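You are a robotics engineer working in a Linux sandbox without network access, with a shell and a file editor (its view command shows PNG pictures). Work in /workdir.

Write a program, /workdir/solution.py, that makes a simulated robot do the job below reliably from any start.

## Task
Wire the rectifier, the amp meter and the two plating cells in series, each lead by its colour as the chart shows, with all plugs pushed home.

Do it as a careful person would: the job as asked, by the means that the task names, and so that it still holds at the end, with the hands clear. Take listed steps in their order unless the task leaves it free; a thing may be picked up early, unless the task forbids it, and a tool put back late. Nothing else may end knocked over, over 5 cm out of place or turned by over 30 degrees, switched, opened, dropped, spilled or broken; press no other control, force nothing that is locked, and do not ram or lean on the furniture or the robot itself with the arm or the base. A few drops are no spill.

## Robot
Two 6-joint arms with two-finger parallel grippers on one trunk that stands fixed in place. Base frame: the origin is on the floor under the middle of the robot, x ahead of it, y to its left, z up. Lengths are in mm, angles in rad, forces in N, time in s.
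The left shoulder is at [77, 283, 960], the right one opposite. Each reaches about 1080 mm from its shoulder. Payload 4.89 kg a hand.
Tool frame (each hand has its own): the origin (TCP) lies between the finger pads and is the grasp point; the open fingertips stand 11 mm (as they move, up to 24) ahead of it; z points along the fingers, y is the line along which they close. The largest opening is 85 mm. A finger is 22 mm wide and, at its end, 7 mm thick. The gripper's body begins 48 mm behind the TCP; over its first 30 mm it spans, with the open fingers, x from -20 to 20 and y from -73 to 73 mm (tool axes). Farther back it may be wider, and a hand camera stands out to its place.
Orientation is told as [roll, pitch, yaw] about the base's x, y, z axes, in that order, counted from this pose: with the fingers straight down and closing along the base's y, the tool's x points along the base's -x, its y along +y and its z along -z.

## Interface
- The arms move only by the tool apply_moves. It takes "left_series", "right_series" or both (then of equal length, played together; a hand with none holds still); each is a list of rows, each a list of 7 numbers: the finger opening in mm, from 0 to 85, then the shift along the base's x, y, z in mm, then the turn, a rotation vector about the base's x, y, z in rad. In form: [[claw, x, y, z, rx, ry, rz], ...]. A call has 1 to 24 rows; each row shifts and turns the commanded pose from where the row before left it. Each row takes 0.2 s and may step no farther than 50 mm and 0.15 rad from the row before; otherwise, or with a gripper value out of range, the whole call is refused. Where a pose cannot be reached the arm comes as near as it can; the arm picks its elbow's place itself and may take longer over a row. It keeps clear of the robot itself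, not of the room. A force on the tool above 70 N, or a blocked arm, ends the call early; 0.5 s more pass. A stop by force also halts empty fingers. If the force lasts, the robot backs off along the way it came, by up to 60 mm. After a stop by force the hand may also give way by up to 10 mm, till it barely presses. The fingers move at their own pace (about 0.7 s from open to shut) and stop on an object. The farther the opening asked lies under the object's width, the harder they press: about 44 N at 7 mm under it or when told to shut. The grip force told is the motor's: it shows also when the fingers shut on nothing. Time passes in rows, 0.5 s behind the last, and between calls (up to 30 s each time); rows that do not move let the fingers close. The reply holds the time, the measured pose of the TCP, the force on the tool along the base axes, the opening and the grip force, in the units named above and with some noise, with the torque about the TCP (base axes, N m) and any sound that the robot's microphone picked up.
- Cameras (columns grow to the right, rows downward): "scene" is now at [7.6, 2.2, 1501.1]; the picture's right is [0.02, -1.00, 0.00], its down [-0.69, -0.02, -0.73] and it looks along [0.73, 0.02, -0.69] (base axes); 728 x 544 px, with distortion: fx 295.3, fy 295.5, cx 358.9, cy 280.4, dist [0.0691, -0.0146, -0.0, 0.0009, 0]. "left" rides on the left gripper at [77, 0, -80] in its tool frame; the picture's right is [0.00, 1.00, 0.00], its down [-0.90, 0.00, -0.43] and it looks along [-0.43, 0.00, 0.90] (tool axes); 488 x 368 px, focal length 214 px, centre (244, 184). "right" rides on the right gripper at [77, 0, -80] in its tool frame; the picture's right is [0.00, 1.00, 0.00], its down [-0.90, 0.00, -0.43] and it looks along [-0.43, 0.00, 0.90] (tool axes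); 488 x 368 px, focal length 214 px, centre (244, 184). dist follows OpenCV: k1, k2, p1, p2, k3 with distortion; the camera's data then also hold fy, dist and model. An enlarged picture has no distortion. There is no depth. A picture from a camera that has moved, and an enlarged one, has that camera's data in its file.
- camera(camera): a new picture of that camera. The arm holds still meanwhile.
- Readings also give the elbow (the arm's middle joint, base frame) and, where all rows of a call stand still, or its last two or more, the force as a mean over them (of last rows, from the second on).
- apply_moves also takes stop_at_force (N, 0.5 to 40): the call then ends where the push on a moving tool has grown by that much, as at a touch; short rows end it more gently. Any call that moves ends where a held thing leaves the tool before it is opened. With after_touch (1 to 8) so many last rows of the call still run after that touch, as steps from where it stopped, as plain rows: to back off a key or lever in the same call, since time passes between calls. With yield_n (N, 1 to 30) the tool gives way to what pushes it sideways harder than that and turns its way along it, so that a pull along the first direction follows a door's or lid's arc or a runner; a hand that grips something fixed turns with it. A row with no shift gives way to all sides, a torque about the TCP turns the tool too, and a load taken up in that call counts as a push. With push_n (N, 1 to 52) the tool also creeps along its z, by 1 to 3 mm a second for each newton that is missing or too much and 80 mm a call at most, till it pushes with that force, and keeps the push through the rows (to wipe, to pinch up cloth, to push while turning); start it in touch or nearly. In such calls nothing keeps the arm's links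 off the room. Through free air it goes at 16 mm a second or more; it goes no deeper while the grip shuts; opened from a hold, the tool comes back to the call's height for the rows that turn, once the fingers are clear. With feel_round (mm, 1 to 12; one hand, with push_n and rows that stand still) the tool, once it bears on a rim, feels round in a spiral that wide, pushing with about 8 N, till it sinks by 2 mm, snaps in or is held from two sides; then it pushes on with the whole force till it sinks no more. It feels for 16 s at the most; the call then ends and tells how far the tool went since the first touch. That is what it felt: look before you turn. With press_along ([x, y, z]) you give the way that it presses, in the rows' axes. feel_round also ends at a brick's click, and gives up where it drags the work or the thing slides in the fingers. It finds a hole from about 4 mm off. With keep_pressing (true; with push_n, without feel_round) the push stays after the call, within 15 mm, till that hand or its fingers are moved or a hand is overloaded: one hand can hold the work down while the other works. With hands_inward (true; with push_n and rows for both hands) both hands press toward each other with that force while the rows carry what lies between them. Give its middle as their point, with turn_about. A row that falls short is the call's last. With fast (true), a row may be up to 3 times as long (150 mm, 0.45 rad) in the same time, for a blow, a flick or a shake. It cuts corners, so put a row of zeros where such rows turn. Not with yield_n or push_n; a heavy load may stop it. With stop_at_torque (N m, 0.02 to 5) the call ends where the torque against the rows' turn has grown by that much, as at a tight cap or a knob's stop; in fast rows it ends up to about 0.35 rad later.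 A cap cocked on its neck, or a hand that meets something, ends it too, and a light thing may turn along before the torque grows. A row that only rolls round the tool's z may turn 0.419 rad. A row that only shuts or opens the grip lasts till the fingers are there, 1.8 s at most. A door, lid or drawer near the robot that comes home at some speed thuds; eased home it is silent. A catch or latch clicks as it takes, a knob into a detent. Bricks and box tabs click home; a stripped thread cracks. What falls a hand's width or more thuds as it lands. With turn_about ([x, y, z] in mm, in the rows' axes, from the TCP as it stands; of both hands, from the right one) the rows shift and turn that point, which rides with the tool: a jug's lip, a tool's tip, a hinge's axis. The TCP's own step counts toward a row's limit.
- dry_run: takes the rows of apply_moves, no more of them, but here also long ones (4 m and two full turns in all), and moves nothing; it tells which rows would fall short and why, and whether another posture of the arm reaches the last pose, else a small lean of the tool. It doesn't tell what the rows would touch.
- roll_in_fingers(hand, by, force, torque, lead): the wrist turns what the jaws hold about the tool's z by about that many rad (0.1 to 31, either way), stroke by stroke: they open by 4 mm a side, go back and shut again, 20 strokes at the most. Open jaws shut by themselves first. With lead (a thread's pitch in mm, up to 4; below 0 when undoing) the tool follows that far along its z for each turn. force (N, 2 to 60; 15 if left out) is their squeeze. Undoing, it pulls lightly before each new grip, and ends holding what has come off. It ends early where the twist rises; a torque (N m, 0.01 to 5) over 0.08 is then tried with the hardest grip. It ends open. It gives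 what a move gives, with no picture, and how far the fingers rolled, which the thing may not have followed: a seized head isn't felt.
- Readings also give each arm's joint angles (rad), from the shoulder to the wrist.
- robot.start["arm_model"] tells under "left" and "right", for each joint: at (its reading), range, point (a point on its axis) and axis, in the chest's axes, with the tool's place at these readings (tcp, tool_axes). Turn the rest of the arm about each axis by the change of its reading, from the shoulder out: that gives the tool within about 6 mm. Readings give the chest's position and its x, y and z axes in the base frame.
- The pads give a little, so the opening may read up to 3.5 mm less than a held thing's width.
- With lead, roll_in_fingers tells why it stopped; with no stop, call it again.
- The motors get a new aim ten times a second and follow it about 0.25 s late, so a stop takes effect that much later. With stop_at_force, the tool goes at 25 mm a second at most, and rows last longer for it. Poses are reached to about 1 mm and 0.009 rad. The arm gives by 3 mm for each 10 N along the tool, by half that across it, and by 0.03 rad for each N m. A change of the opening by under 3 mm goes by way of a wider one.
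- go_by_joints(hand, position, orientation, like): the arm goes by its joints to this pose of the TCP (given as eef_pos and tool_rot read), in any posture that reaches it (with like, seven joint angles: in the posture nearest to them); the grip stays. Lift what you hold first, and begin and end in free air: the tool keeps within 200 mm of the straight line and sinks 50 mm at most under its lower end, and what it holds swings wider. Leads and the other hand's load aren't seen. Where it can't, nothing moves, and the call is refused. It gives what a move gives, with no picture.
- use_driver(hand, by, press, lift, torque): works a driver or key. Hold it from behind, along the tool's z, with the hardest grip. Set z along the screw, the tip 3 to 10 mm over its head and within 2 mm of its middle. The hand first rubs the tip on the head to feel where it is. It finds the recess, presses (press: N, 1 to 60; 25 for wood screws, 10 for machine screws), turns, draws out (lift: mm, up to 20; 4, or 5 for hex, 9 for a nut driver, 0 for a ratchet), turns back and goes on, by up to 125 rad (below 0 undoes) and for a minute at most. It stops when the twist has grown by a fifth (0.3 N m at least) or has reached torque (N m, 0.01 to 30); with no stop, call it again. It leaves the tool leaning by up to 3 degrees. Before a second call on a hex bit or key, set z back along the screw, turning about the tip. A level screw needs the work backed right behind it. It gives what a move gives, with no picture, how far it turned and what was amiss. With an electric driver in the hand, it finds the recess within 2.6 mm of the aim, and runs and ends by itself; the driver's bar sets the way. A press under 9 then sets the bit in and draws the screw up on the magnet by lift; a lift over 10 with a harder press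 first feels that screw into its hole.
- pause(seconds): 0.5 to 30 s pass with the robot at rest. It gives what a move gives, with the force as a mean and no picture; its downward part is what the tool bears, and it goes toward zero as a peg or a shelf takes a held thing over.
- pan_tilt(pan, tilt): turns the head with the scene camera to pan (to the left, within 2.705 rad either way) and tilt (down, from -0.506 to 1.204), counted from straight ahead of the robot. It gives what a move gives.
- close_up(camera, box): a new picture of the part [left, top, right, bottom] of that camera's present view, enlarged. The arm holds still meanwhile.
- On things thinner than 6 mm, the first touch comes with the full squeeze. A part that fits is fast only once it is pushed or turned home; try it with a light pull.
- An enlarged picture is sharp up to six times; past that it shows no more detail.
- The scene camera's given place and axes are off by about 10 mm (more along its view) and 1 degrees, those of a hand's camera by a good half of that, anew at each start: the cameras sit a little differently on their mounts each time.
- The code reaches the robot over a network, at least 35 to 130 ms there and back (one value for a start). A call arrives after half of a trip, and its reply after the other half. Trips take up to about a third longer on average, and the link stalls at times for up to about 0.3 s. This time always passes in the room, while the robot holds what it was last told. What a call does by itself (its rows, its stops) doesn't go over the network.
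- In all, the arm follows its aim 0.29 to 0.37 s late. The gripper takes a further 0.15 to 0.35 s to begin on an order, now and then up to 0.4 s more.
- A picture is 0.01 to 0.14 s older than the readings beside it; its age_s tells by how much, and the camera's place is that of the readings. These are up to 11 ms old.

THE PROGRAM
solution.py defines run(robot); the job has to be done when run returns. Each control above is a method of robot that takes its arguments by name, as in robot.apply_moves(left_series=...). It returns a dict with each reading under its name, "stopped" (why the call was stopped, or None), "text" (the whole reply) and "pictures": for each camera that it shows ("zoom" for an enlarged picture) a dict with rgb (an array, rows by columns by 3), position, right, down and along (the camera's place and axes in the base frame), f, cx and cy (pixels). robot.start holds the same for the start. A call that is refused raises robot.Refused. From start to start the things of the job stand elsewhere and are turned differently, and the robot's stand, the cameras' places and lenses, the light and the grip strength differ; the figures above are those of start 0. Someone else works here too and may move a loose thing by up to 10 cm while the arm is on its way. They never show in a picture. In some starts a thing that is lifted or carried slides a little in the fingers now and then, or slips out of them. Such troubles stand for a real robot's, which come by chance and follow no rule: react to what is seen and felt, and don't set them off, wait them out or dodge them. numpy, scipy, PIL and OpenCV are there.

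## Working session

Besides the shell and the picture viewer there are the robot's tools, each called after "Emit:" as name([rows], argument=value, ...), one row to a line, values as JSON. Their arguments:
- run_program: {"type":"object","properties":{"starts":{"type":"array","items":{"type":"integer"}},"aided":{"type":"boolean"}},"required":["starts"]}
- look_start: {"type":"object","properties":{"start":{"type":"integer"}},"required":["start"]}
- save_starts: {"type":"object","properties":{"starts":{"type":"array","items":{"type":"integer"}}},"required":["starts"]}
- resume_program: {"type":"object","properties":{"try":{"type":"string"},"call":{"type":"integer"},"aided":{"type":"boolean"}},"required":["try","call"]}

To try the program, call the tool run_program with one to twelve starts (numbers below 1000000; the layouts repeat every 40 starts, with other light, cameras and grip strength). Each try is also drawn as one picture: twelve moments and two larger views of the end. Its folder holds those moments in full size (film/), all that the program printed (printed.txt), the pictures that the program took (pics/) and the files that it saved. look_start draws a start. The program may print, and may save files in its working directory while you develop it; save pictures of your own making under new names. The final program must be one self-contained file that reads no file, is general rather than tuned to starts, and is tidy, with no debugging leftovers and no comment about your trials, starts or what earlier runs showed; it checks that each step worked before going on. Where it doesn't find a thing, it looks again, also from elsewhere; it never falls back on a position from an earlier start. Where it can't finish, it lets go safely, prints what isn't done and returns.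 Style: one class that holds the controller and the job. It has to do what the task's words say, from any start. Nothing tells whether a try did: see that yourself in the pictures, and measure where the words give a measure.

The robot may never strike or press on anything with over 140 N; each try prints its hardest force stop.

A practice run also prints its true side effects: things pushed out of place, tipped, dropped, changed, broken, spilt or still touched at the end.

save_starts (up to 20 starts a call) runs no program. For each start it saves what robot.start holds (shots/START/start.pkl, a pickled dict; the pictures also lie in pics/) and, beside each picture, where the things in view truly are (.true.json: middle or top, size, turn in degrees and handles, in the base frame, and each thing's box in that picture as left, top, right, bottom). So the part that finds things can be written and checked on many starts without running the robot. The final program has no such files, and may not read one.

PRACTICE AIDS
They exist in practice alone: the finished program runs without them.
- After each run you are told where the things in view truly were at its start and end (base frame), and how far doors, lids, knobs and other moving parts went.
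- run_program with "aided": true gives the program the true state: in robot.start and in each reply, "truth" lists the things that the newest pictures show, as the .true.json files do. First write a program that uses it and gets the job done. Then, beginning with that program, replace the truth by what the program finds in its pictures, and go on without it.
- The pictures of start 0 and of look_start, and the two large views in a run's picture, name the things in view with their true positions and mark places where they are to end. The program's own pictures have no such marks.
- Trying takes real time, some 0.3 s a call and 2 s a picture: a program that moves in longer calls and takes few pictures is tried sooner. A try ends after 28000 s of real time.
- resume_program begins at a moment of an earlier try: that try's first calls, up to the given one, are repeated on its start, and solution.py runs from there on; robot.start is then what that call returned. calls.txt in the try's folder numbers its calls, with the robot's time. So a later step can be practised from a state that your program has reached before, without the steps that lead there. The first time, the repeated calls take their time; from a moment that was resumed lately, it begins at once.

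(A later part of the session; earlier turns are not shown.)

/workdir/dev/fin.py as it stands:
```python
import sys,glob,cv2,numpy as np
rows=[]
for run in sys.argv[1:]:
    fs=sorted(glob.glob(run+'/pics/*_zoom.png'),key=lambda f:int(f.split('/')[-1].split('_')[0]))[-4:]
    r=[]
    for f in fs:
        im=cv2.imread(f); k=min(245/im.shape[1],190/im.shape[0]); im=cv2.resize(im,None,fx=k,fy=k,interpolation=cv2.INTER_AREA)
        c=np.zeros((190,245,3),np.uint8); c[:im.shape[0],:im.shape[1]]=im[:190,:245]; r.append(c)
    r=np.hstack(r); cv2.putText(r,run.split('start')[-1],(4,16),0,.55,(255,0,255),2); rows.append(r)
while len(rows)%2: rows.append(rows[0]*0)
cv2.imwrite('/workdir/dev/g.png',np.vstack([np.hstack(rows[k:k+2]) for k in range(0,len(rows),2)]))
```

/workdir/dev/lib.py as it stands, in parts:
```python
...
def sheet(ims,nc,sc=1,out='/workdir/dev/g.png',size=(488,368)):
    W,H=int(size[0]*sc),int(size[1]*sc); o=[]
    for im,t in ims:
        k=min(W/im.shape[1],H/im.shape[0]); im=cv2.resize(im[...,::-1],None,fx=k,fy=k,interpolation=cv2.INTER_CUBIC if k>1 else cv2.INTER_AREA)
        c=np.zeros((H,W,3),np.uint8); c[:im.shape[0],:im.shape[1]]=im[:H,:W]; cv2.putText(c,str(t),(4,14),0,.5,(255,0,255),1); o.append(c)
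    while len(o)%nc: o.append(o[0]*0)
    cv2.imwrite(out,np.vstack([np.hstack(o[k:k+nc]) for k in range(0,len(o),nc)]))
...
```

View /workdir/dev/g.png

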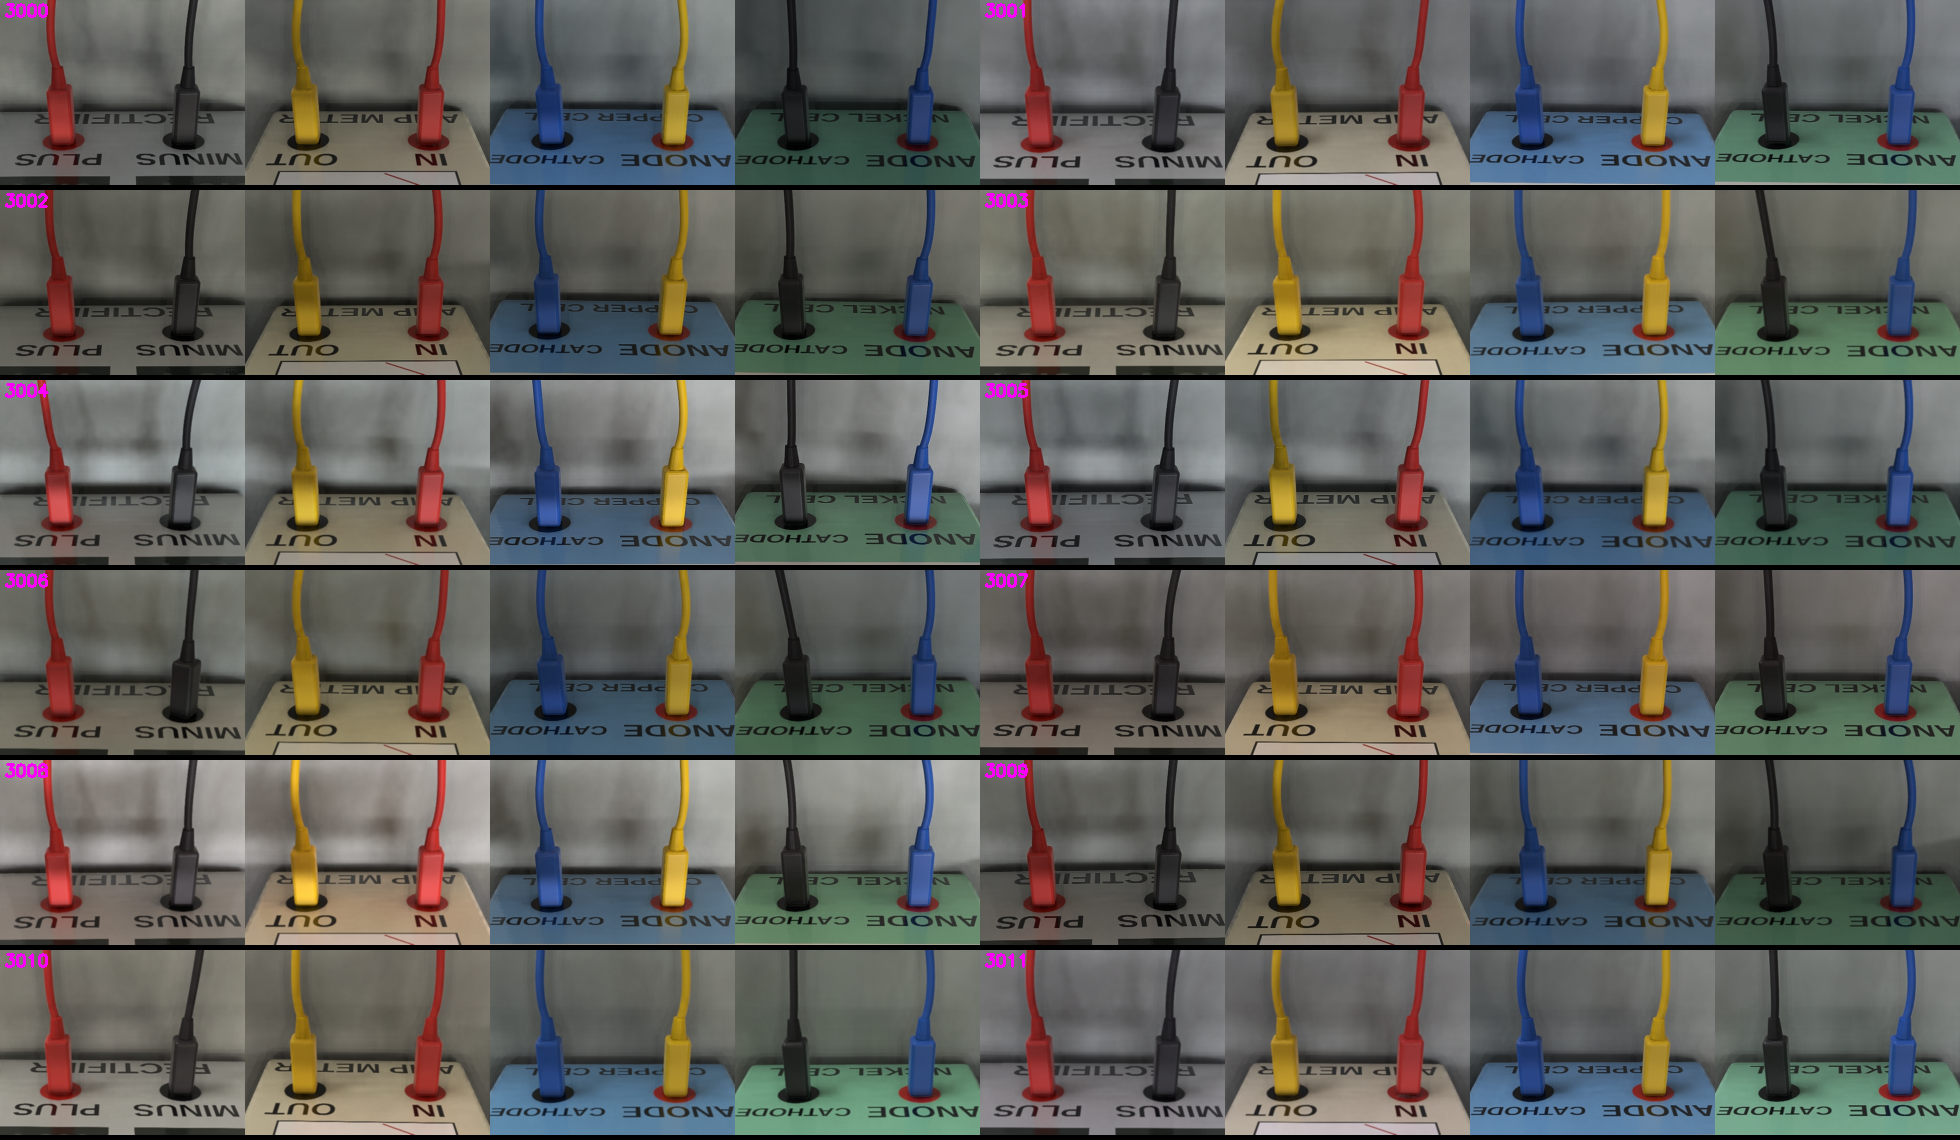

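Emit:
run_program(starts=[3012,3013,3014,3015,3016,3017,3018,3019,3020,3021,3022,3023])

```text
start 3012: the program ran to its end; ended at 919 s after 509 calls; force stops 0; side effects: none; picture: runs/048_start3012/film.png
truly, at the start (base frame, mm): red lead middle [681.0, 47.0, 743.0]; red plug middle [739.0, 130.0, 746.0], turned -63.0 degrees; red plug middle [782.0, 46.0, 746.0], turned -63.0 degrees; yellow lead middle [617.0, -126.0, 746.0]; yellow plug middle [673.0, -40.0, 746.0], turned -61.0 degrees; yellow plug middle [718.0, -125.0, 746.0], turned -62.0 degrees; blue lead middle [716.0, -237.0, 743.0]; blue plug middle [817.0, -237.0, 746.0], turned -118.0 degrees; blue plug middle [773.0, -321.0, 746.0], turned -118.0 degrees; black lead middle [628.0, -98.0, 742.0]; black plug middle [750.0, 212.0, 746.0], turned -85.0 degrees; black plug middle [798.0, -386.0, 746.0], turned -85.0 degrees
truly, at the end (base frame, mm): red lead middle [769.0, 24.0, 774.0]; red plug middle [852.0, 87.0, 785.0], turned -85.0 degrees; red plug middle [861.0, -21.0, 785.0], turned -82.0 degrees; yellow lead middle [780.0, -139.0, 773.0]; yellow plug middle [869.0, -84.0, 785.0], turned -82.0 degrees; yellow plug middle [868.0, -183.0, 785.0], turned -87.0 degrees; blue lead middle [784.0, -299.0, 774.0]; blue plug middle [872.0, -247.0, 785.0], turned -87.0 degrees; blue plug middle [873.0, -348.0, 785.0], turned -90.0 degrees; black lead middle [694.0, -128.0, 752.0]; black plug middle [846.0, 152.0, 785.0], turned -86.0 degrees; black plug middle [873.0, -412.0, 785.0], turned -90.0 degrees
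black lead at the rectifier: the plug sits askew in the fingers
All plugs are home.

start 3013: the program ran to its end; ended at 904 s after 520 calls; force stops 0; side effects: none; picture: runs/048_start3013/film.png
truly, at the start (base frame, mm): red lead middle [658.0, 154.0, 743.0]; red plug middle [757.0, 171.0, 746.0], turned -108.0 degrees; red plug middle [727.0, 80.0, 746.0], turned -108.0 degrees; yellow lead middle [585.0, -27.0, 743.0]; yellow plug middle [674.0, 23.0, 746.0], turned -89.0 degrees; yellow plug middle [676.0, -73.0, 746.0], turned -89.0 degrees; blue lead middle [588.0, -177.0, 743.0]; blue plug middle [675.0, -127.0, 746.0], turned -88.0 degrees; blue plug middle [679.0, -222.0, 746.0], turned -88.0 degrees; black lead middle [544.0, 29.0, 691.0]; black plug middle [679.0, 318.0, 748.0], turned -76.0 degrees; black plug middle [677.0, -268.0, 748.0], turned -108.0 degrees; nickel cell middle [873.0, -273.0, 801.0], turned -87.0 degrees; copper cell middle [885.0, -113.0, 801.0], turned -90.0 degrees
truly, at the end (base frame, mm): red lead middle [714.0, 126.0, 774.0]; red plug middle [796.0, 175.0, 785.0], turned -92.0 degrees; red plug middle [808.0, 76.0, 785.0], turned -96.0 degrees; yellow lead middle [725.0, -37.0, 772.0]; yellow plug middle [801.0, 12.0, 785.0], turned -97.0 degrees; yellow plug middle [823.0, -81.0, 785.0], turned -90.0 degrees; blue lead middle [735.0, -192.0, 773.0]; blue plug middle [823.0, -145.0, 785.0], turned -90.0 degrees; blue plug middle [823.0, -241.0, 785.0], turned -89.0 degrees; black lead middle [646.0, -42.0, 754.0]; black plug middle [798.0, 239.0, 785.0], turned -91.0 degrees; black plug middle [823.0, -304.0, 785.0], turned -90.0 degrees
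All plugs are home.

start 3014: the program ran to its end; ended at 830 s after 483 calls; force stops 0; side effects: none; picture: runs/048_start3014/film.png
truly, at the start (base frame, mm): red lead middle [684.0, 248.0, 744.0]; red plug middle [774.0, 275.0, 746.0], turned -103.0 degrees; red plug middle [771.0, 190.0, 746.0], turned -100.0 degrees; yellow lead middle [689.0, 23.0, 743.0]; yellow plug middle [780.0, 67.0, 746.0], turned -93.0 degrees; yellow plug middle [776.0, -29.0, 746.0], turned -93.0 degrees; blue lead middle [656.0, -151.0, 744.0]; blue plug middle [718.0, -73.0, 746.0], turned -66.0 degrees; blue plug middle [758.0, -159.0, 746.0], turned -68.0 degrees; black lead middle [655.0, 23.0, 743.0]; black plug middle [813.0, 318.0, 746.0], turned -94.0 degrees; black plug middle [795.0, -283.0, 746.0], turned -93.0 degrees; nickel cell middle [923.0, -226.0, 801.0], turned -93.0 degrees
truly, at the end (base frame, mm): red lead middle [779.0, 180.0, 764.0]; red plug middle [861.0, 238.0, 785.0], turned -94.0 degrees; red plug middle [864.0, 124.0, 785.0], turned -84.0 degrees; yellow lead middle [775.0, 12.0, 773.0]; yellow plug middle [871.0, 61.0, 785.0], turned -84.0 degrees; yellow plug middle [857.0, -30.0, 785.0], turned -84.0 degrees; blue lead middle [779.0, -140.0, 764.0]; blue plug middle [864.0, -93.0, 785.0], turned -84.0 degrees; blue plug middle [865.0, -190.0, 785.0], turned -93.0 degrees; black lead middle [757.0, -1.0, 753.0]; black plug middle [865.0, 302.0, 785.0], turned -95.0 degrees; black plug middle [862.0, -254.0, 785.0], turned -93.0 degrees
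All plugs are home.

start 3015: the program ran to its end; ended at 848 s after 484 calls; force stops 0; side effects: none; picture: runs/048_start3015/film.png
truly, at the start (base frame, mm): red lead middle [648.0, 118.0, 743.0]; red plug middle [734.0, 172.0, 746.0], turned -86.0 degrees; red plug middle [740.0, 78.0, 746.0], turned -86.0 degrees; yellow lead middle [569.0, -4.0, 743.0]; yellow plug middle [670.0, 3.0, 746.0], turned -115.0 degrees; yellow plug middle [630.0, -85.0, 746.0], turned -115.0 degrees; blue lead middle [560.0, -236.0, 746.0]; blue plug middle [640.0, -173.0, 746.0], turned -80.0 degrees; blue plug middle [656.0, -268.0, 746.0], turned -79.0 degrees; black lead middle [554.0, -86.0, 731.0]; black plug middle [621.0, 240.0, 746.0], turned -77.0 degrees; black plug middle [762.0, -343.0, 746.0], turned -76.0 degrees; nickel cell middle [873.0, -329.0, 801.0], turned -80.0 degrees; copper cell middle [885.0, -163.0, 801.0], turned -90.0 degrees; rectifier middle [885.0, 165.0, 799.0], turned -90.0 degrees
truly, at the end (base frame, mm): red lead middle [735.0, 79.0, 774.0]; red plug middle [823.0, 133.0, 785.0], turned -90.0 degrees; red plug middle [823.0, 25.0, 785.0], turned -90.0 degrees; yellow lead middle [735.0, -85.0, 773.0]; yellow plug middle [823.0, -39.0, 785.0], turned -90.0 degrees; yellow plug middle [823.0, -131.0, 785.0], turned -90.0 degrees; blue lead middle [731.0, -249.0, 775.0]; blue plug middle [823.0, -195.0, 785.0], turned -90.0 degrees; blue plug middle [813.0, -302.0, 785.0], turned -84.0 degrees; black lead middle [656.0, -95.0, 752.0]; black plug middle [823.0, 197.0, 785.0], turned -91.0 degrees; black plug middle [820.0, -366.0, 785.0], turned -84.0 degrees; nickel cell middle [879.0, -328.0, 801.0],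 turned -84.0 degrees
All plugs are home.

start 3016: the program ran to its end; ended at 878 s after 470 calls; force stops 0; side effects: none; picture: runs/048_start3016/film.png
truly, at the start (base frame, mm): red lead middle [728.0, 226.0, 743.0]; red plug middle [822.0, 263.0, 746.0], turned -97.0 degrees; red plug middle [811.0, 169.0, 746.0], turned -97.0 degrees; yellow lead middle [658.0, 35.0, 743.0]; yellow plug middle [709.0, 124.0, 746.0], turned -58.0 degrees; yellow plug middle [760.0, 42.0, 746.0], turned -58.0 degrees; blue lead middle [666.0, -127.0, 743.0]; blue plug middle [714.0, -39.0, 746.0], turned -56.0 degrees; blue plug middle [767.0, -117.0, 746.0], turned -56.0 degrees; black lead middle [583.0, 95.0, 675.0]; black plug middle [673.0, 404.0, 748.0], turned -64.0 degrees; black plug middle [739.0, -172.0, 748.0], turned -99.0 degrees; rectifier middle [933.0, 311.0, 799.0], turned -92.0 degrees
truly, at the end (base frame, mm): red lead middle [784.0, 223.0, 774.0]; red plug middle [870.0, 281.0, 785.0], turned -91.0 degrees; red plug middle [873.0, 167.0, 785.0], turned -90.0 degrees; yellow lead middle [784.0, 62.0, 773.0]; yellow plug middle [874.0, 103.0, 785.0], turned -90.0 degrees; yellow plug middle [873.0, 19.0, 785.0], turned -91.0 degrees; blue lead middle [785.0, -95.0, 772.0]; blue plug middle [871.0, -44.0, 785.0], turned -92.0 degrees; blue plug middle [873.0, -148.0, 785.0], turned -90.0 degrees; black lead middle [704.0, 54.0, 754.0]; black plug middle [872.0, 345.0, 785.0], turned -92.0 degrees; black plug middle [873.0, -212.0, 785.0], turned -94.0 degrees
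All plugs are home.

start 3017: the program ran to its end; ended at 814 s after 484 calls; force stops 0; side effects: none; picture: runs/048_start3017/film.png
truly, at the start (base frame, mm): red lead middle [615.0, 141.0, 743.0]; red plug middle [714.0, 160.0, 746.0], turned -107.0 degrees; red plug middle [686.0, 69.0, 746.0], turned -107.0 degrees; yellow lead middle [568.0, -43.0, 743.0]; yellow plug middle [659.0, 3.0, 746.0], turned -91.0 degrees; yellow plug middle [656.0, -93.0, 746.0], turned -91.0 degrees; blue lead middle [592.0, -257.0, 743.0]; blue plug middle [652.0, -175.0, 746.0], turned -64.0 degrees; blue plug middle [694.0, -260.0, 746.0], turned -64.0 degrees; black lead middle [519.0, -46.0, 742.0]; black plug middle [681.0, 245.0, 746.0], turned -93.0 degrees; black plug middle [648.0, -354.0, 746.0], turned -93.0 degrees; nickel cell middle [835.0, -280.0, 801.0], turned -90.0 degrees; copper cell middle [809.0, -115.0, 801.0], turned -86.0 degrees
truly, at the end (base frame, mm): red lead middle [685.0, 133.0, 774.0]; red plug middle [771.0, 190.0, 785.0], turned -90.0 degrees; red plug middle [773.0, 77.0, 785.0], turned -90.0 degrees; yellow lead middle [680.0, -38.0, 774.0]; yellow plug middle [773.0, 13.0, 785.0], turned -90.0 degrees; yellow plug middle [763.0, -87.0, 785.0], turned -84.0 degrees; blue lead middle [683.0, -204.0, 774.0]; blue plug middle [770.0, -151.0, 785.0], turned -84.0 degrees; blue plug middle [773.0, -248.0, 785.0], turned -90.0 degrees; black lead middle [606.0, -34.0, 752.0]; black plug middle [771.0, 254.0, 785.0], turned -90.0 degrees; black plug middle [773.0, -312.0, 785.0], turned -90.0 degrees; nickel cell middle [835.0, -280.0, 801.0], turned -90.0 degrees; rectifier middle [833.0, 222.0, 799.0],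 turned -90.0 degrees; carbon pad middle [790.0, 645.0, 744.0], turned -90.0 degrees
All plugs are home.

start 3018: the program ran to its end; ended at 1993 s after 1207 calls; force stops 0; side effects: none; picture: runs/048_start3018/film.png
truly, at the start (base frame, mm): red lead middle [687.0, 193.0, 745.0]; red plug middle [786.0, 216.0, 746.0], turned -105.0 degrees; red plug middle [761.0, 124.0, 746.0], turned -105.0 degrees; yellow lead middle [696.0, -68.0, 744.0]; yellow plug middle [744.0, 22.0, 746.0], turned -55.0 degrees; yellow plug middle [797.0, -57.0, 746.0], turned -57.0 degrees; blue lead middle [654.0, -191.0, 744.0]; blue plug middle [755.0, -185.0, 746.0], turned -114.0 degrees; blue plug middle [716.0, -272.0, 746.0], turned -113.0 degrees; black lead middle [717.0, 62.0, 743.0]; black plug middle [905.0, 338.0, 746.0], turned -98.0 degrees; black plug middle [817.0, -256.0, 746.0], turned -99.0 degrees
truly, at the end (base frame, mm): red lead middle [783.0, 134.0, 773.0]; red plug middle [867.0, 191.0, 785.0], turned -93.0 degrees; red plug middle [873.0, 77.0, 785.0], turned -90.0 degrees; yellow lead middle [785.0, -36.0, 764.0]; yellow plug middle [873.0, 13.0, 785.0], turned -90.0 degrees; yellow plug middle [868.0, -80.0, 785.0], turned -87.0 degrees; blue lead middle [785.0, -194.0, 771.0]; blue plug middle [872.0, -143.0, 785.0], turned -88.0 degrees; blue plug middle [873.0, -248.0, 785.0], turned -90.0 degrees; black lead middle [741.0, -4.0, 753.0]; black plug middle [870.0, 255.0, 785.0], turned -92.0 degrees; black plug middle [873.0, -312.0, 785.0], turned -90.0 degrees
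black lead at the rectifier: the plug or its lead was held back
black lead at the rectifier: the plug is not where it was seen
black lead at the rectifier: the plug is not where it was seen
black lead at the rectifier: the plug is not where it was seen
black lead at the rectifier: the plug is not where it was seen
black lead at the rectifier: the plug is not where it was seen
black lead at the rectifier: the plug is not where it was seen
black lead at the rectifier: the plug is not where it was seen
black lead at the rectifier: the plug is not where it was seen
black lead at the rectifier: the plug is not where it was seen
All plugs are home.

start 3019: the program ran to its end; ended at 853 s after 513 calls; force stops 0; side effects: none; picture: runs/048_start3019/film.png
truly, at the start (base frame, mm): red lead middle [608.0, 143.0, 745.0]; red plug middle [669.0, 225.0, 746.0], turned -65.0 degrees; red plug middle [708.0, 138.0, 746.0], turned -64.0 degrees; yellow lead middle [595.0, 46.0, 744.0]; yellow plug middle [689.0, 75.0, 747.0], turned -106.0 degrees; yellow plug middle [677.0, -17.0, 746.0], turned -98.0 degrees; blue lead middle [572.0, -172.0, 743.0]; blue plug middle [649.0, -106.0, 746.0], turned -77.0 degrees; blue plug middle [670.0, -199.0, 746.0], turned -77.0 degrees; black lead middle [481.0, 42.0, 672.0]; black plug middle [566.0, 351.0, 748.0], turned -64.0 degrees; black plug middle [634.0, -228.0, 748.0], turned -102.0 degrees; rectifier middle [835.0, 265.0, 799.0], turned -90.0 degrees; amp meter middle [809.0, 94.0, 794.0], turned -93.0 degrees; nickel cell middle [812.0, -224.0, 801.0], turned -93.0 degrees; copper cell middle [826.0, -67.0, 801.0], turned -87.0 degrees
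truly, at the end (base frame, mm): red lead middle [685.0, 179.0, 772.0]; red plug middle [773.0, 233.0, 785.0], turned -90.0 degrees; red plug middle [772.0, 125.0, 785.0], turned -89.0 degrees; yellow lead middle [685.0, 16.0, 763.0]; yellow plug middle [772.0, 61.0, 785.0], turned -90.0 degrees; yellow plug middle [767.0, -37.0, 785.0], turned -88.0 degrees; blue lead middle [682.0, -148.0, 773.0]; blue plug middle [769.0, -101.0, 785.0], turned -88.0 degrees; blue plug middle [772.0, -193.0, 785.0], turned -89.0 degrees; black lead middle [602.0, 7.0, 755.0]; black plug middle [773.0, 297.0, 785.0], turned -90.0 degrees; black plug middle [773.0, -257.0, 785.0], turned -90.0 degrees; rectifier middle [835.0, 265.0, 799.0], turned -90.0 degrees; nickel cell middle [834.0, -224.0, 801.0], turned -89.0 degrees
All plugs are home.

start 3020: the program ran to its end; ended at 940 s after 538 calls; force stops 0; side effects: none; picture: runs/048_start3020/film.png
truly, at the start (base frame, mm): red lead middle [608.0, 234.0, 743.0]; red plug middle [680.0, 306.0, 746.0], turned -73.0 degrees; red plug middle [707.0, 215.0, 746.0], turned -73.0 degrees; yellow lead middle [511.0, 139.0, 743.0]; yellow plug middle [606.0, 177.0, 746.0], turned -96.0 degrees; yellow plug middle [595.0, 82.0, 746.0], turned -96.0 degrees; blue lead middle [589.0, -74.0, 743.0]; blue plug middle [676.0, -23.0, 746.0], turned -87.0 degrees; blue plug middle [681.0, -118.0, 746.0], turned -87.0 degrees; black lead middle [479.0, 94.0, 666.0]; black plug middle [620.0, 362.0, 748.0], turned -75.0 degrees; black plug middle [577.0, -204.0, 748.0], turned -118.0 degrees
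truly, at the end (base frame, mm): red lead middle [684.0, 235.0, 774.0]; red plug middle [773.0, 283.0, 785.0], turned -90.0 degrees; red plug middle [771.0, 181.0, 785.0], turned -95.0 degrees; yellow lead middle [679.0, 70.0, 773.0]; yellow plug middle [766.0, 117.0, 785.0], turned -95.0 degrees; yellow plug middle [769.0, 21.0, 785.0], turned -87.0 degrees; blue lead middle [681.0, -90.0, 773.0]; blue plug middle [771.0, -42.0, 785.0], turned -88.0 degrees; blue plug middle [767.0, -136.0, 785.0], turned -88.0 degrees; black lead middle [600.0, 59.0, 755.0]; black plug middle [773.0, 347.0, 785.0], turned -91.0 degrees; black plug middle [769.0, -199.0, 785.0], turned -89.0 degrees; rectifier middle [835.0, 315.0, 799.0], turned -90.0 degrees
black lead at the rectifier: another lead lies between the fingers
All plugs are home.

start 3021: the program ran to its end; ended at 773 s after 459 calls; force stops 0; side effects: none; picture: runs/048_start3021/film.png
truly, at the start (base frame, mm): red lead middle [589.0, 253.0, 743.0]; red plug middle [690.0, 267.0, 746.0], turned -110.0 degrees; red plug middle [657.0, 178.0, 746.0], turned -110.0 degrees; yellow lead middle [592.0, 19.0, 743.0]; yellow plug middle [670.0, 85.0, 746.0], turned -78.0 degrees; yellow plug middle [689.0, -10.0, 746.0], turned -78.0 degrees; blue lead middle [620.0, -169.0, 743.0]; blue plug middle [708.0, -120.0, 746.0], turned -89.0 degrees; blue plug middle [710.0, -215.0, 746.0], turned -89.0 degrees; black lead middle [481.0, 4.0, 673.0]; black plug middle [568.0, 309.0, 748.0], turned -66.0 degrees; black plug middle [639.0, -262.0, 748.0], turned -100.0 degrees; copper cell middle [831.0, -71.0, 801.0], turned -93.0 degrees; nickel cell middle [827.0, -231.0, 801.0], turned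 -93.0 degrees; rectifier middle [826.0, 268.0, 799.0], turned -95.0 degrees; amp meter middle [835.0, 95.0, 794.0], turned -90.0 degrees
truly, at the end (base frame, mm): red lead middle [681.0, 183.0, 772.0]; red plug middle [762.0, 242.0, 785.0], turned -95.0 degrees; red plug middle [773.0, 127.0, 785.0], turned -90.0 degrees; yellow lead middle [685.0, 13.0, 773.0]; yellow plug middle [773.0, 63.0, 785.0], turned -90.0 degrees; yellow plug middle [773.0, -39.0, 785.0], turned -91.0 degrees; blue lead middle [684.0, -150.0, 774.0]; blue plug middle [772.0, -102.0, 785.0], turned -91.0 degrees; blue plug middle [773.0, -199.0, 785.0], turned -90.0 degrees; black lead middle [607.0, 13.0, 754.0]; black plug middle [767.0, 305.0, 785.0], turned -95.0 degrees; black plug middle [773.0, -263.0, 785.0], turned -90.0 degrees; rectifier middle [826.0, 268.0, 799.0], turned -95.0 degrees; nickel cell middle [835.0, -231.0, 801.0], turned -90.0 degrees
All plugs are home.

start 3022: the program ran to its end; ended at 816 s after 469 calls; force stops 0; side effects: none; picture: runs/048_start3022/film.png
truly, at the start (base frame, mm): red lead middle [641.0, 197.0, 743.0]; red plug middle [726.0, 252.0, 746.0], turned -86.0 degrees; red plug middle [733.0, 157.0, 746.0], turned -86.0 degrees; yellow lead middle [618.0, 42.0, 743.0]; yellow plug middle [688.0, 115.0, 746.0], turned -72.0 degrees; yellow plug middle [718.0, 24.0, 746.0], turned -72.0 degrees; blue lead middle [652.0, -116.0, 743.0]; blue plug middle [752.0, -127.0, 746.0], turned -124.0 degrees; blue plug middle [699.0, -206.0, 746.0], turned -124.0 degrees; black lead middle [576.0, 21.0, 742.0]; black plug middle [755.0, 303.0, 746.0], turned -96.0 degrees; black plug middle [688.0, -294.0,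 746.0], turned -96.0 degrees
truly, at the end (base frame, mm): red lead middle [713.0, 168.0, 774.0]; red plug middle [802.0, 218.0, 785.0], turned -85.0 degrees; red plug middle [800.0, 120.0, 785.0], turned -91.0 degrees; yellow lead middle [715.0, 7.0, 773.0]; yellow plug middle [798.0, 56.0, 785.0], turned -92.0 degrees; yellow plug middle [809.0, -42.0, 785.0], turned -92.0 degrees; blue lead middle [727.0, -157.0, 774.0]; blue plug middle [807.0, -106.0, 785.0], turned -92.0 degrees; blue plug middle [823.0, -205.0, 785.0], turned -90.0 degrees; black lead middle [638.0, 11.0, 753.0]; black plug middle [797.0, 282.0, 785.0], turned -86.0 degrees; black plug middle [823.0, -269.0, 785.0], turned -91.0 degrees; rectifier middle [862.0, 255.0, 799.0], turned -85.0 degrees
All plugs are home.

start 3023: the program ran to its end; ended at 933 s after 530 calls; force stops 0; side effects: none; picture: runs/048_start3023/film.png
truly, at the start (base frame, mm): red lead middle [666.0, 244.0, 744.0]; red plug middle [730.0, 318.0, 746.0], turned -72.0 degrees; red plug middle [771.0, 231.0, 746.0], turned -72.0 degrees; yellow lead middle [617.0, 83.0, 744.0]; yellow plug middle [712.0, 119.0, 746.0], turned -96.0 degrees; yellow plug middle [701.0, 31.0, 746.0], turned -93.0 degrees; blue lead middle [563.0, -86.0, 744.0]; blue plug middle [621.0, -3.0, 746.0], turned -62.0 degrees; blue plug middle [664.0, -89.0, 746.0], turned -63.0 degrees; black lead middle [638.0, 126.0, 743.0]; black plug middle [798.0, 421.0, 746.0], turned -82.0 degrees; black plug middle [756.0, -177.0, 746.0], turned -94.0 degrees; nickel cell middle [885.0, -180.0, 801.0], turned -90.0 degrees; copper cell middle [868.0, -9.0, 801.0], turned -94.0 degrees; rectifier middle [867.0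, 309.0, 799.0], turned -89.0 degrees
truly, at the end (base frame, mm): red lead middle [729.0, 217.0, 766.0]; red plug middle [806.0, 276.0, 785.0], turned -89.0 degrees; red plug middle [823.0, 175.0, 785.0], turned -90.0 degrees; yellow lead middle [731.0, 76.0, 766.0]; yellow plug middle [823.0, 111.0, 785.0], turned -90.0 degrees; yellow plug middle [811.0, 28.0, 785.0], turned -94.0 degrees; blue lead middle [728.0, -94.0, 772.0]; blue plug middle [806.0, -36.0, 785.0], turned -95.0 degrees; blue plug middle [823.0, -148.0, 785.0], turned -90.0 degrees; black lead middle [690.0, 87.0, 755.0]; black plug middle [805.0, 340.0, 785.0], turned -89.0 degrees; black plug middle [823.0, -212.0, 785.0], turned -90.0 degrees; rectifier middle [868.0, 309.0, 799.0], turned -89.0 degrees
All plugs are home.
```

```bash
cd /workdir && python dev/fin.py runs/048_start*; cp dev/g.png dev/g2.png; ls runs/048_start3018 runs/048_start3018/pics | head -230 | tr '\n' ' '; grep -n -i 'stop' runs/048_start3018/calls.txt | head -5; sed -n 1,5p runs/048_start3018/calls.txt
```

```text
runs/048_start3018: calls.txt film film.png pics printed.txt solution.py  runs/048_start3018/pics: 000_left.json 000_left.png 000_right.json 000_right.png 000_scene.json 000_scene.png 007_scene.json 007_scene.png 008_zoom.json 008_zoom.png 010_left.json 010_left.png 013_left.json 013_left.png 015_left.json 015_left.png 018_left.json 018_left.png 021_left.json 021_left.png 027_right.json 027_right.png 031_right.json 031_right.png 033_right.json 033_right.png 036_right.json 036_right.png 039_right.json 039_right.png 043_zoom.json 043_zoom.png 044_zoom.json 044_zoom.png 051_right.json 051_right.png 053_right.json 053_right.png 068_right.json 068_right.png 072_zoom.json 072_zoom.png 1002_left.json 1002_left.png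 1004_left.json 1004_left.png 1007_right.json 1007_right.png 1010_right.json 1010_right.png 1015_left.json 1015_left.png 1017_left.json 1017_left.png 1022_right.json 1022_right.png 1024_right.json 1024_right.png 1030_left.json 1030_left.png 1037_left.json 1037_left.png 1043_left.json 1043_left.png 1045_zoom.json 1045_zoom.png 1048_zoom.json 1048_zoom.png 1049_zoom.json 1049_zoom.png 1051_left.json 1051_left.png 1053_zoom.json 1053_zoom.png 1055_left.json 1055_left.png 1058_left.json 1058_left.png 1063_right.json 1063_right.png 1066_right.json 1066_right.png 1071_left.json 1071_left.png 1074_left.json 1074_left.png 1078_right.json 1078_right.png 1080_right.json 1080_right.png 1085_left.json 1085_left.png 1088_left.json 1088_left.png 1091_right.json 1091_right.png 1094_right.json 1094_right.png 1099_left.json 1099_left.png 1101_left.json 1101_left.png 1105_right.json 1105_right.png 1108_right.json 1108_right.png 1111_zoom.json 1111_zoom.png 1115_left.json 1115_left.png 1121_left.json 1121_left.png 1123_zoom.json 1123_zoom.png 1127_zoom.json 1127_zoom.png 1128_zoom.json 1128_zoom.png 1130_left.json 1130_left.png 1132_zoom.json 1132_zoom.png 1135_left.json 1135_left.png 1137_left.json 1137_left.png 1142_right.json 1142_right.png 1145_right.json 1145_right.png 1150_left.json 1150_left.png 1153_left.json 1153_left.png 1158_right.json 1158_right.png 1160_right.json 1160_right.png 1164_left.json 1164_left.png 1169_left.json 1169_left.png 1172_left.json 1172_left.png 1194_left.json 1194_left.png 1196_zoom.json 1196_zoom.png 1199_zoom.json 1199_zoom.png 119_right.json 119_right.png 1202_left.json 1202_left.png 1204_left.json 1204_left.png 1216_left.json 1216_left.png 1218_zoom.json 1218_zoom.png 121_zoom.json 121_zoom.png 1247_left.json 1247_left.png 1250_zoom.json 1250_zoom.png 1252_left.json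 1252_left.png 1254_zoom.json 1254_zoom.png 1257_left.json 1257_left.png 1259_zoom.json 1259_zoom.png 125_zoom.json 125_zoom.png 1264_right.json 1264_right.png 1266_zoom.json 1266_zoom.png 1270_right.json 1270_right.png 1273_zoom.json 1273_zoom.png 131_left.json 131_left.png 135_left.json 135_left.png 148_left.json 148_left.png 150_zoom.json 150_zoom.png 181_left.json 181_left.png 184_zoom.json 184_zoom.png 186_zoom.json 186_zoom.png 191_left.json 191_left.png 194_left.json 194_left.png 208_left.json 208_left.png 210_zoom.json 210_zoom.png 244_left.json 244_left.png 246_zoom.json 246_zoom.png 249_zoom.json 249_zoom.png 254_left.json 254_left.png 256_left.json 256_left.png 268_left.json 268_left.png 270_zoom.json 270_zoom.png 301_left.json 1 2.1 s apply_moves
2 4.1 s apply_moves
3 5.2 s apply_moves
4 6.3 s pan_tilt
5 7.3 s pause
```

View /workdir/dev/g2.png

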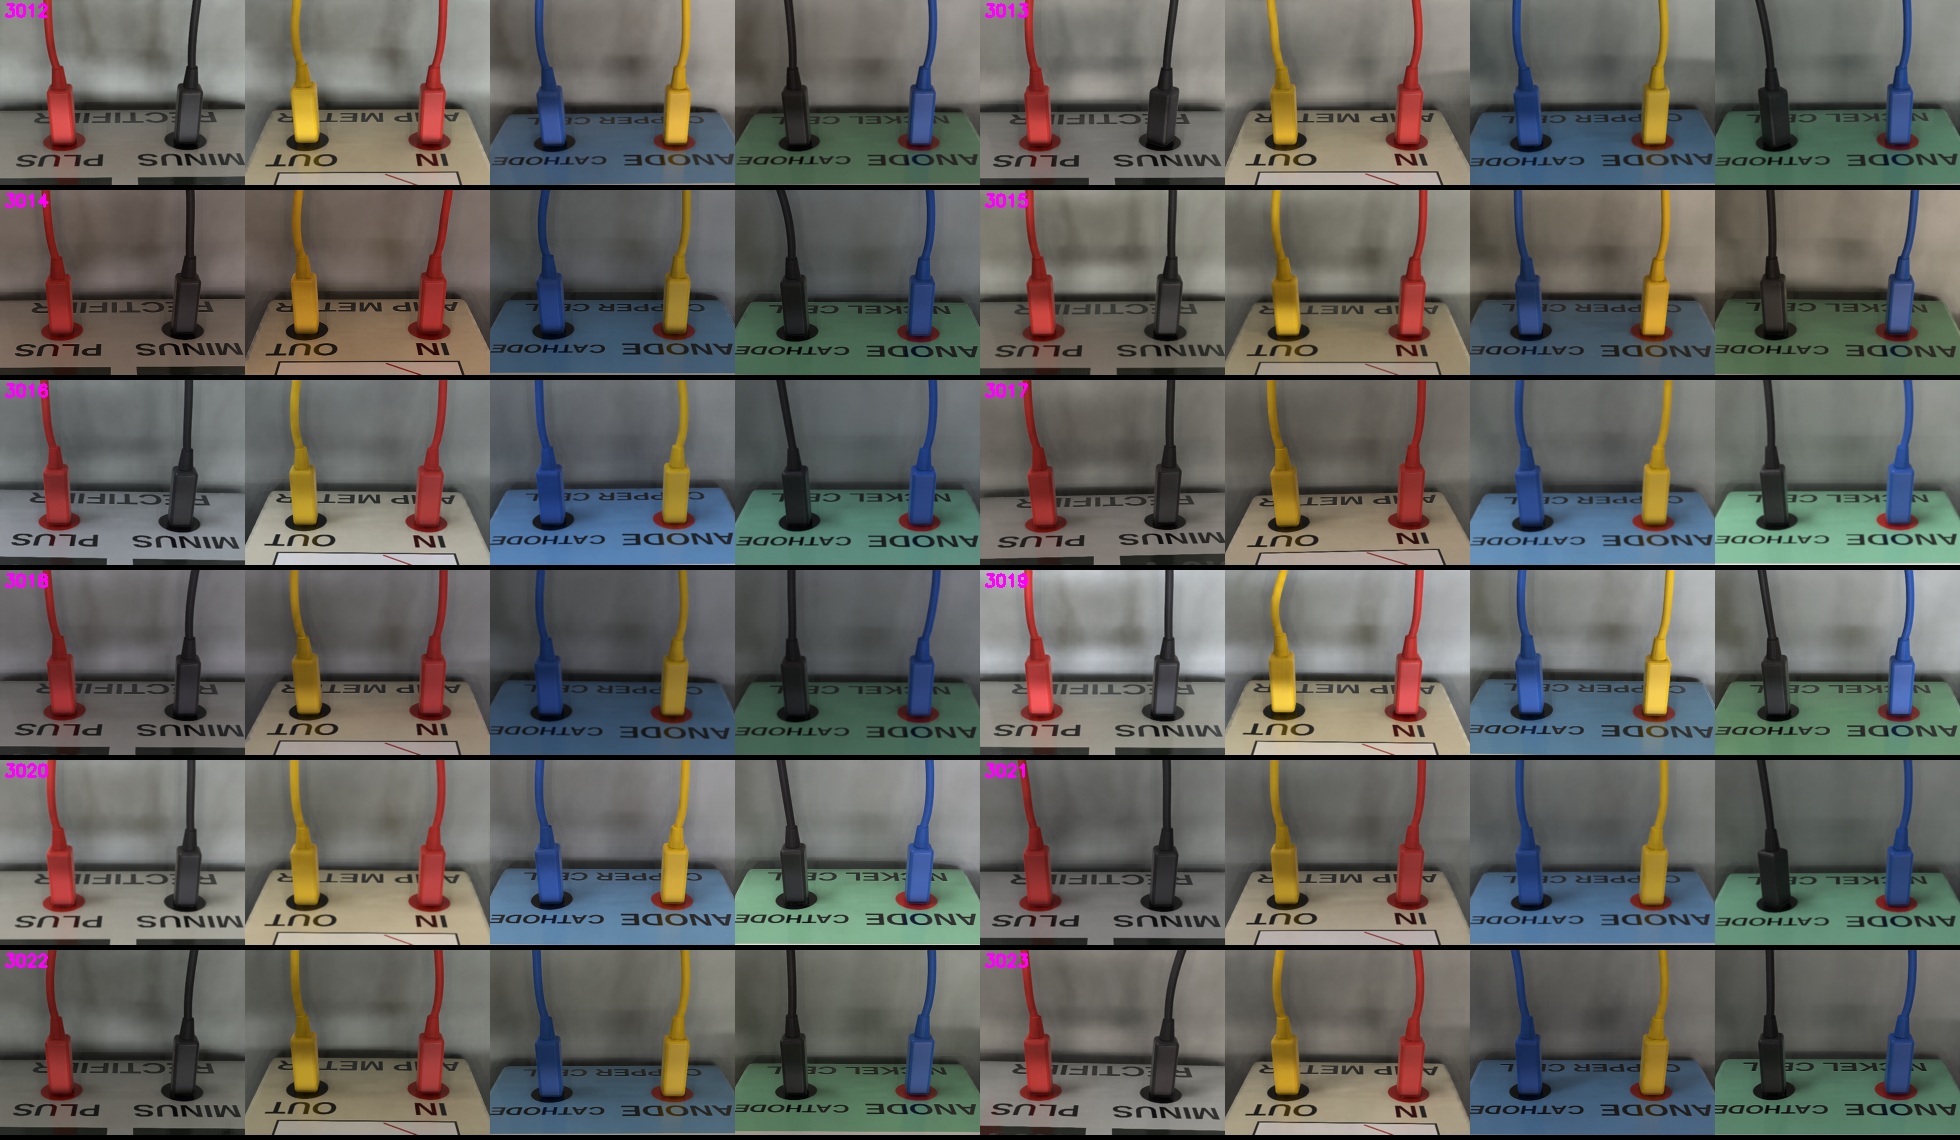

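View /workdir/runs/048_start3018/film.png

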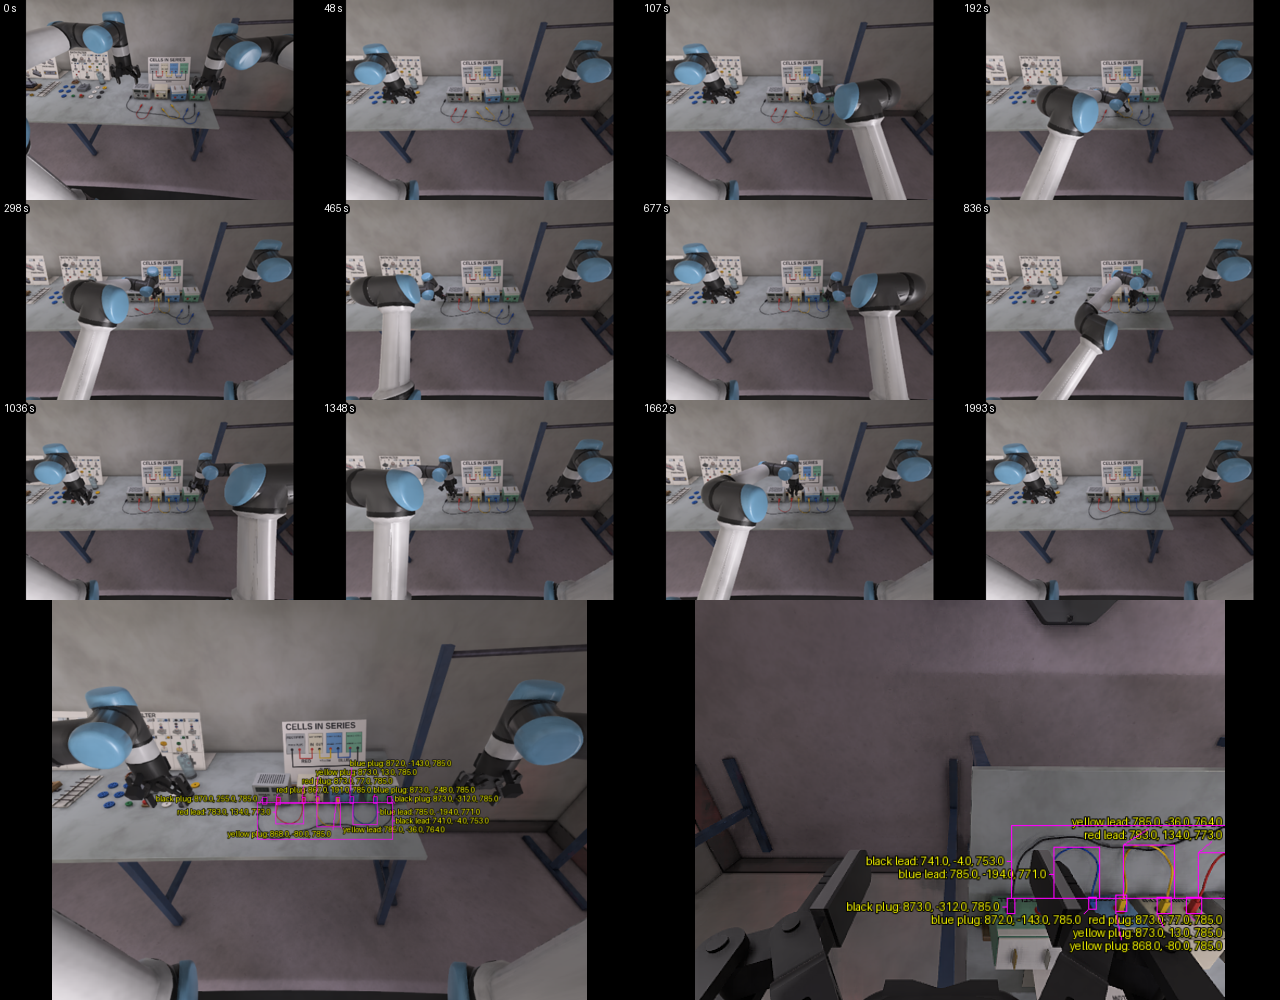

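```bash
cd /workdir && ls runs/048_start3018/pics/*.png | xargs -n1 basename | sort -n | sed 's/.png//' | tr '\n' ' ' | cut -c1-2500; cat > dev/sh.py <<'E'
import sys,glob,cv2,numpy as np
from lib import sheet
run=sys.argv[1]; a,b=map(int,sys.argv[2].split(':')); pat=sys.argv[3] if len(sys.argv)>3 else ''
fs=sorted(glob.glob(run+'/pics/*.png'),key=lambda f:int(f.split('/')[-1].split('_')[0]))
fs=[f for f in fs if a<=int(f.split('/')[-1].split('_')[0])<=b and any(p in f.split('/')[-1] for p in pat.split(','))][:16]
sheet([(cv2.imread(f)[...,::-1],f.split('/')[-1]) for f in fs],4,1)
E
cd dev; python sh.py ../runs/048_start3018 365:500
```

```text
000_left 000_right 000_scene 007_scene 008_zoom 010_left 013_left 015_left 018_left 021_left 027_right 031_right 033_right 036_right 039_right 043_zoom 044_zoom 051_right 053_right 068_right 072_zoom 119_right 121_zoom 125_zoom 131_left 135_left 148_left 150_zoom 181_left 184_zoom 186_zoom 191_left 194_left 208_left 210_zoom 244_left 246_zoom 249_zoom 254_left 256_left 268_left 270_zoom 301_left 303_zoom 305_zoom 310_left 313_left 334_left 336_zoom 339_zoom 340_zoom 344_right 346_right 359_right 362_zoom 393_right 395_zoom 398_zoom 399_zoom 404_right 406_right 420_right 422_zoom 460_right 462_zoom 466_zoom 467_zoom 471_right 478_right 491_right 494_zoom 534_right 536_zoom 539_zoom 544_left 551_left 553_zoom 555_zoom 556_zoom 558_left 561_zoom 564_left 567_left 571_right 574_right 579_left 582_left 586_right 589_right 593_left 595_left 598_right 600_right 603_left 607_left 612_right 619_left 622_left 624_zoom 626_zoom 627_zoom 630_left 632_zoom 635_left 637_left 643_right 646_right 650_left 653_left 658_right 661_right 665_left 668_left 674_right 677_right 682_left 685_left 690_right 693_right 698_left 705_left 708_zoom 712_zoom 713_zoom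 715_left 717_zoom 720_left 723_left 727_right 730_right 735_left 737_left 740_right 743_right 751_left 754_left 756_zoom 759_zoom 760_zoom 763_left 765_zoom 768_left 770_left 774_right 777_right 781_left 784_left 787_right 790_right 793_left 796_left 799_right 801_right 806_left 809_left 814_right 817_right 820_zoom 824_left 832_left 835_zoom 837_zoom 838_zoom 840_left 842_zoom 844_left 847_left 851_right 853_right 857_left 860_left 865_right 868_right 874_left 876_left 881_right 884_right 888_left 890_left 893_right 899_left 901_left 904_zoom 907_zoom 908_zoom 911_left 913_zoom 915_left 918_left 924_right 927_right 932_left 934_left 938_right 940_right 945_left 947_left 951_right 958_left 961_left 963_zoom 965_zoom 966_zoom 969_left 971_zoom 974_left 976_left 981_right 984_right 989_left 991_left 995_right 997_right 1002_left 1004_left 1007_right 1010_right 1015_left 1017_left 1022_right 1024_right 1030_left 1037_left 1043_left 1045_zoom 1048_zoom 1049_zoom 1051_left 1053_zoom 1055_left 1058_left 1063_right 1066_right 1071_left 1074_left 1078_right 1080_right 1085_left 1088_left 1091_right 1094_right 1099_left 1101_left 1105_right 1108_right 1111_zoom 1115_left 1121_left 1123_zoom 1127_zoom 1128_zoom 1130_left 1132_zoom 1135_left 1137_left 1142_right 1145_right 1150_left 1153_left 1158_right 1160_right 1164_left 1169_left 
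```

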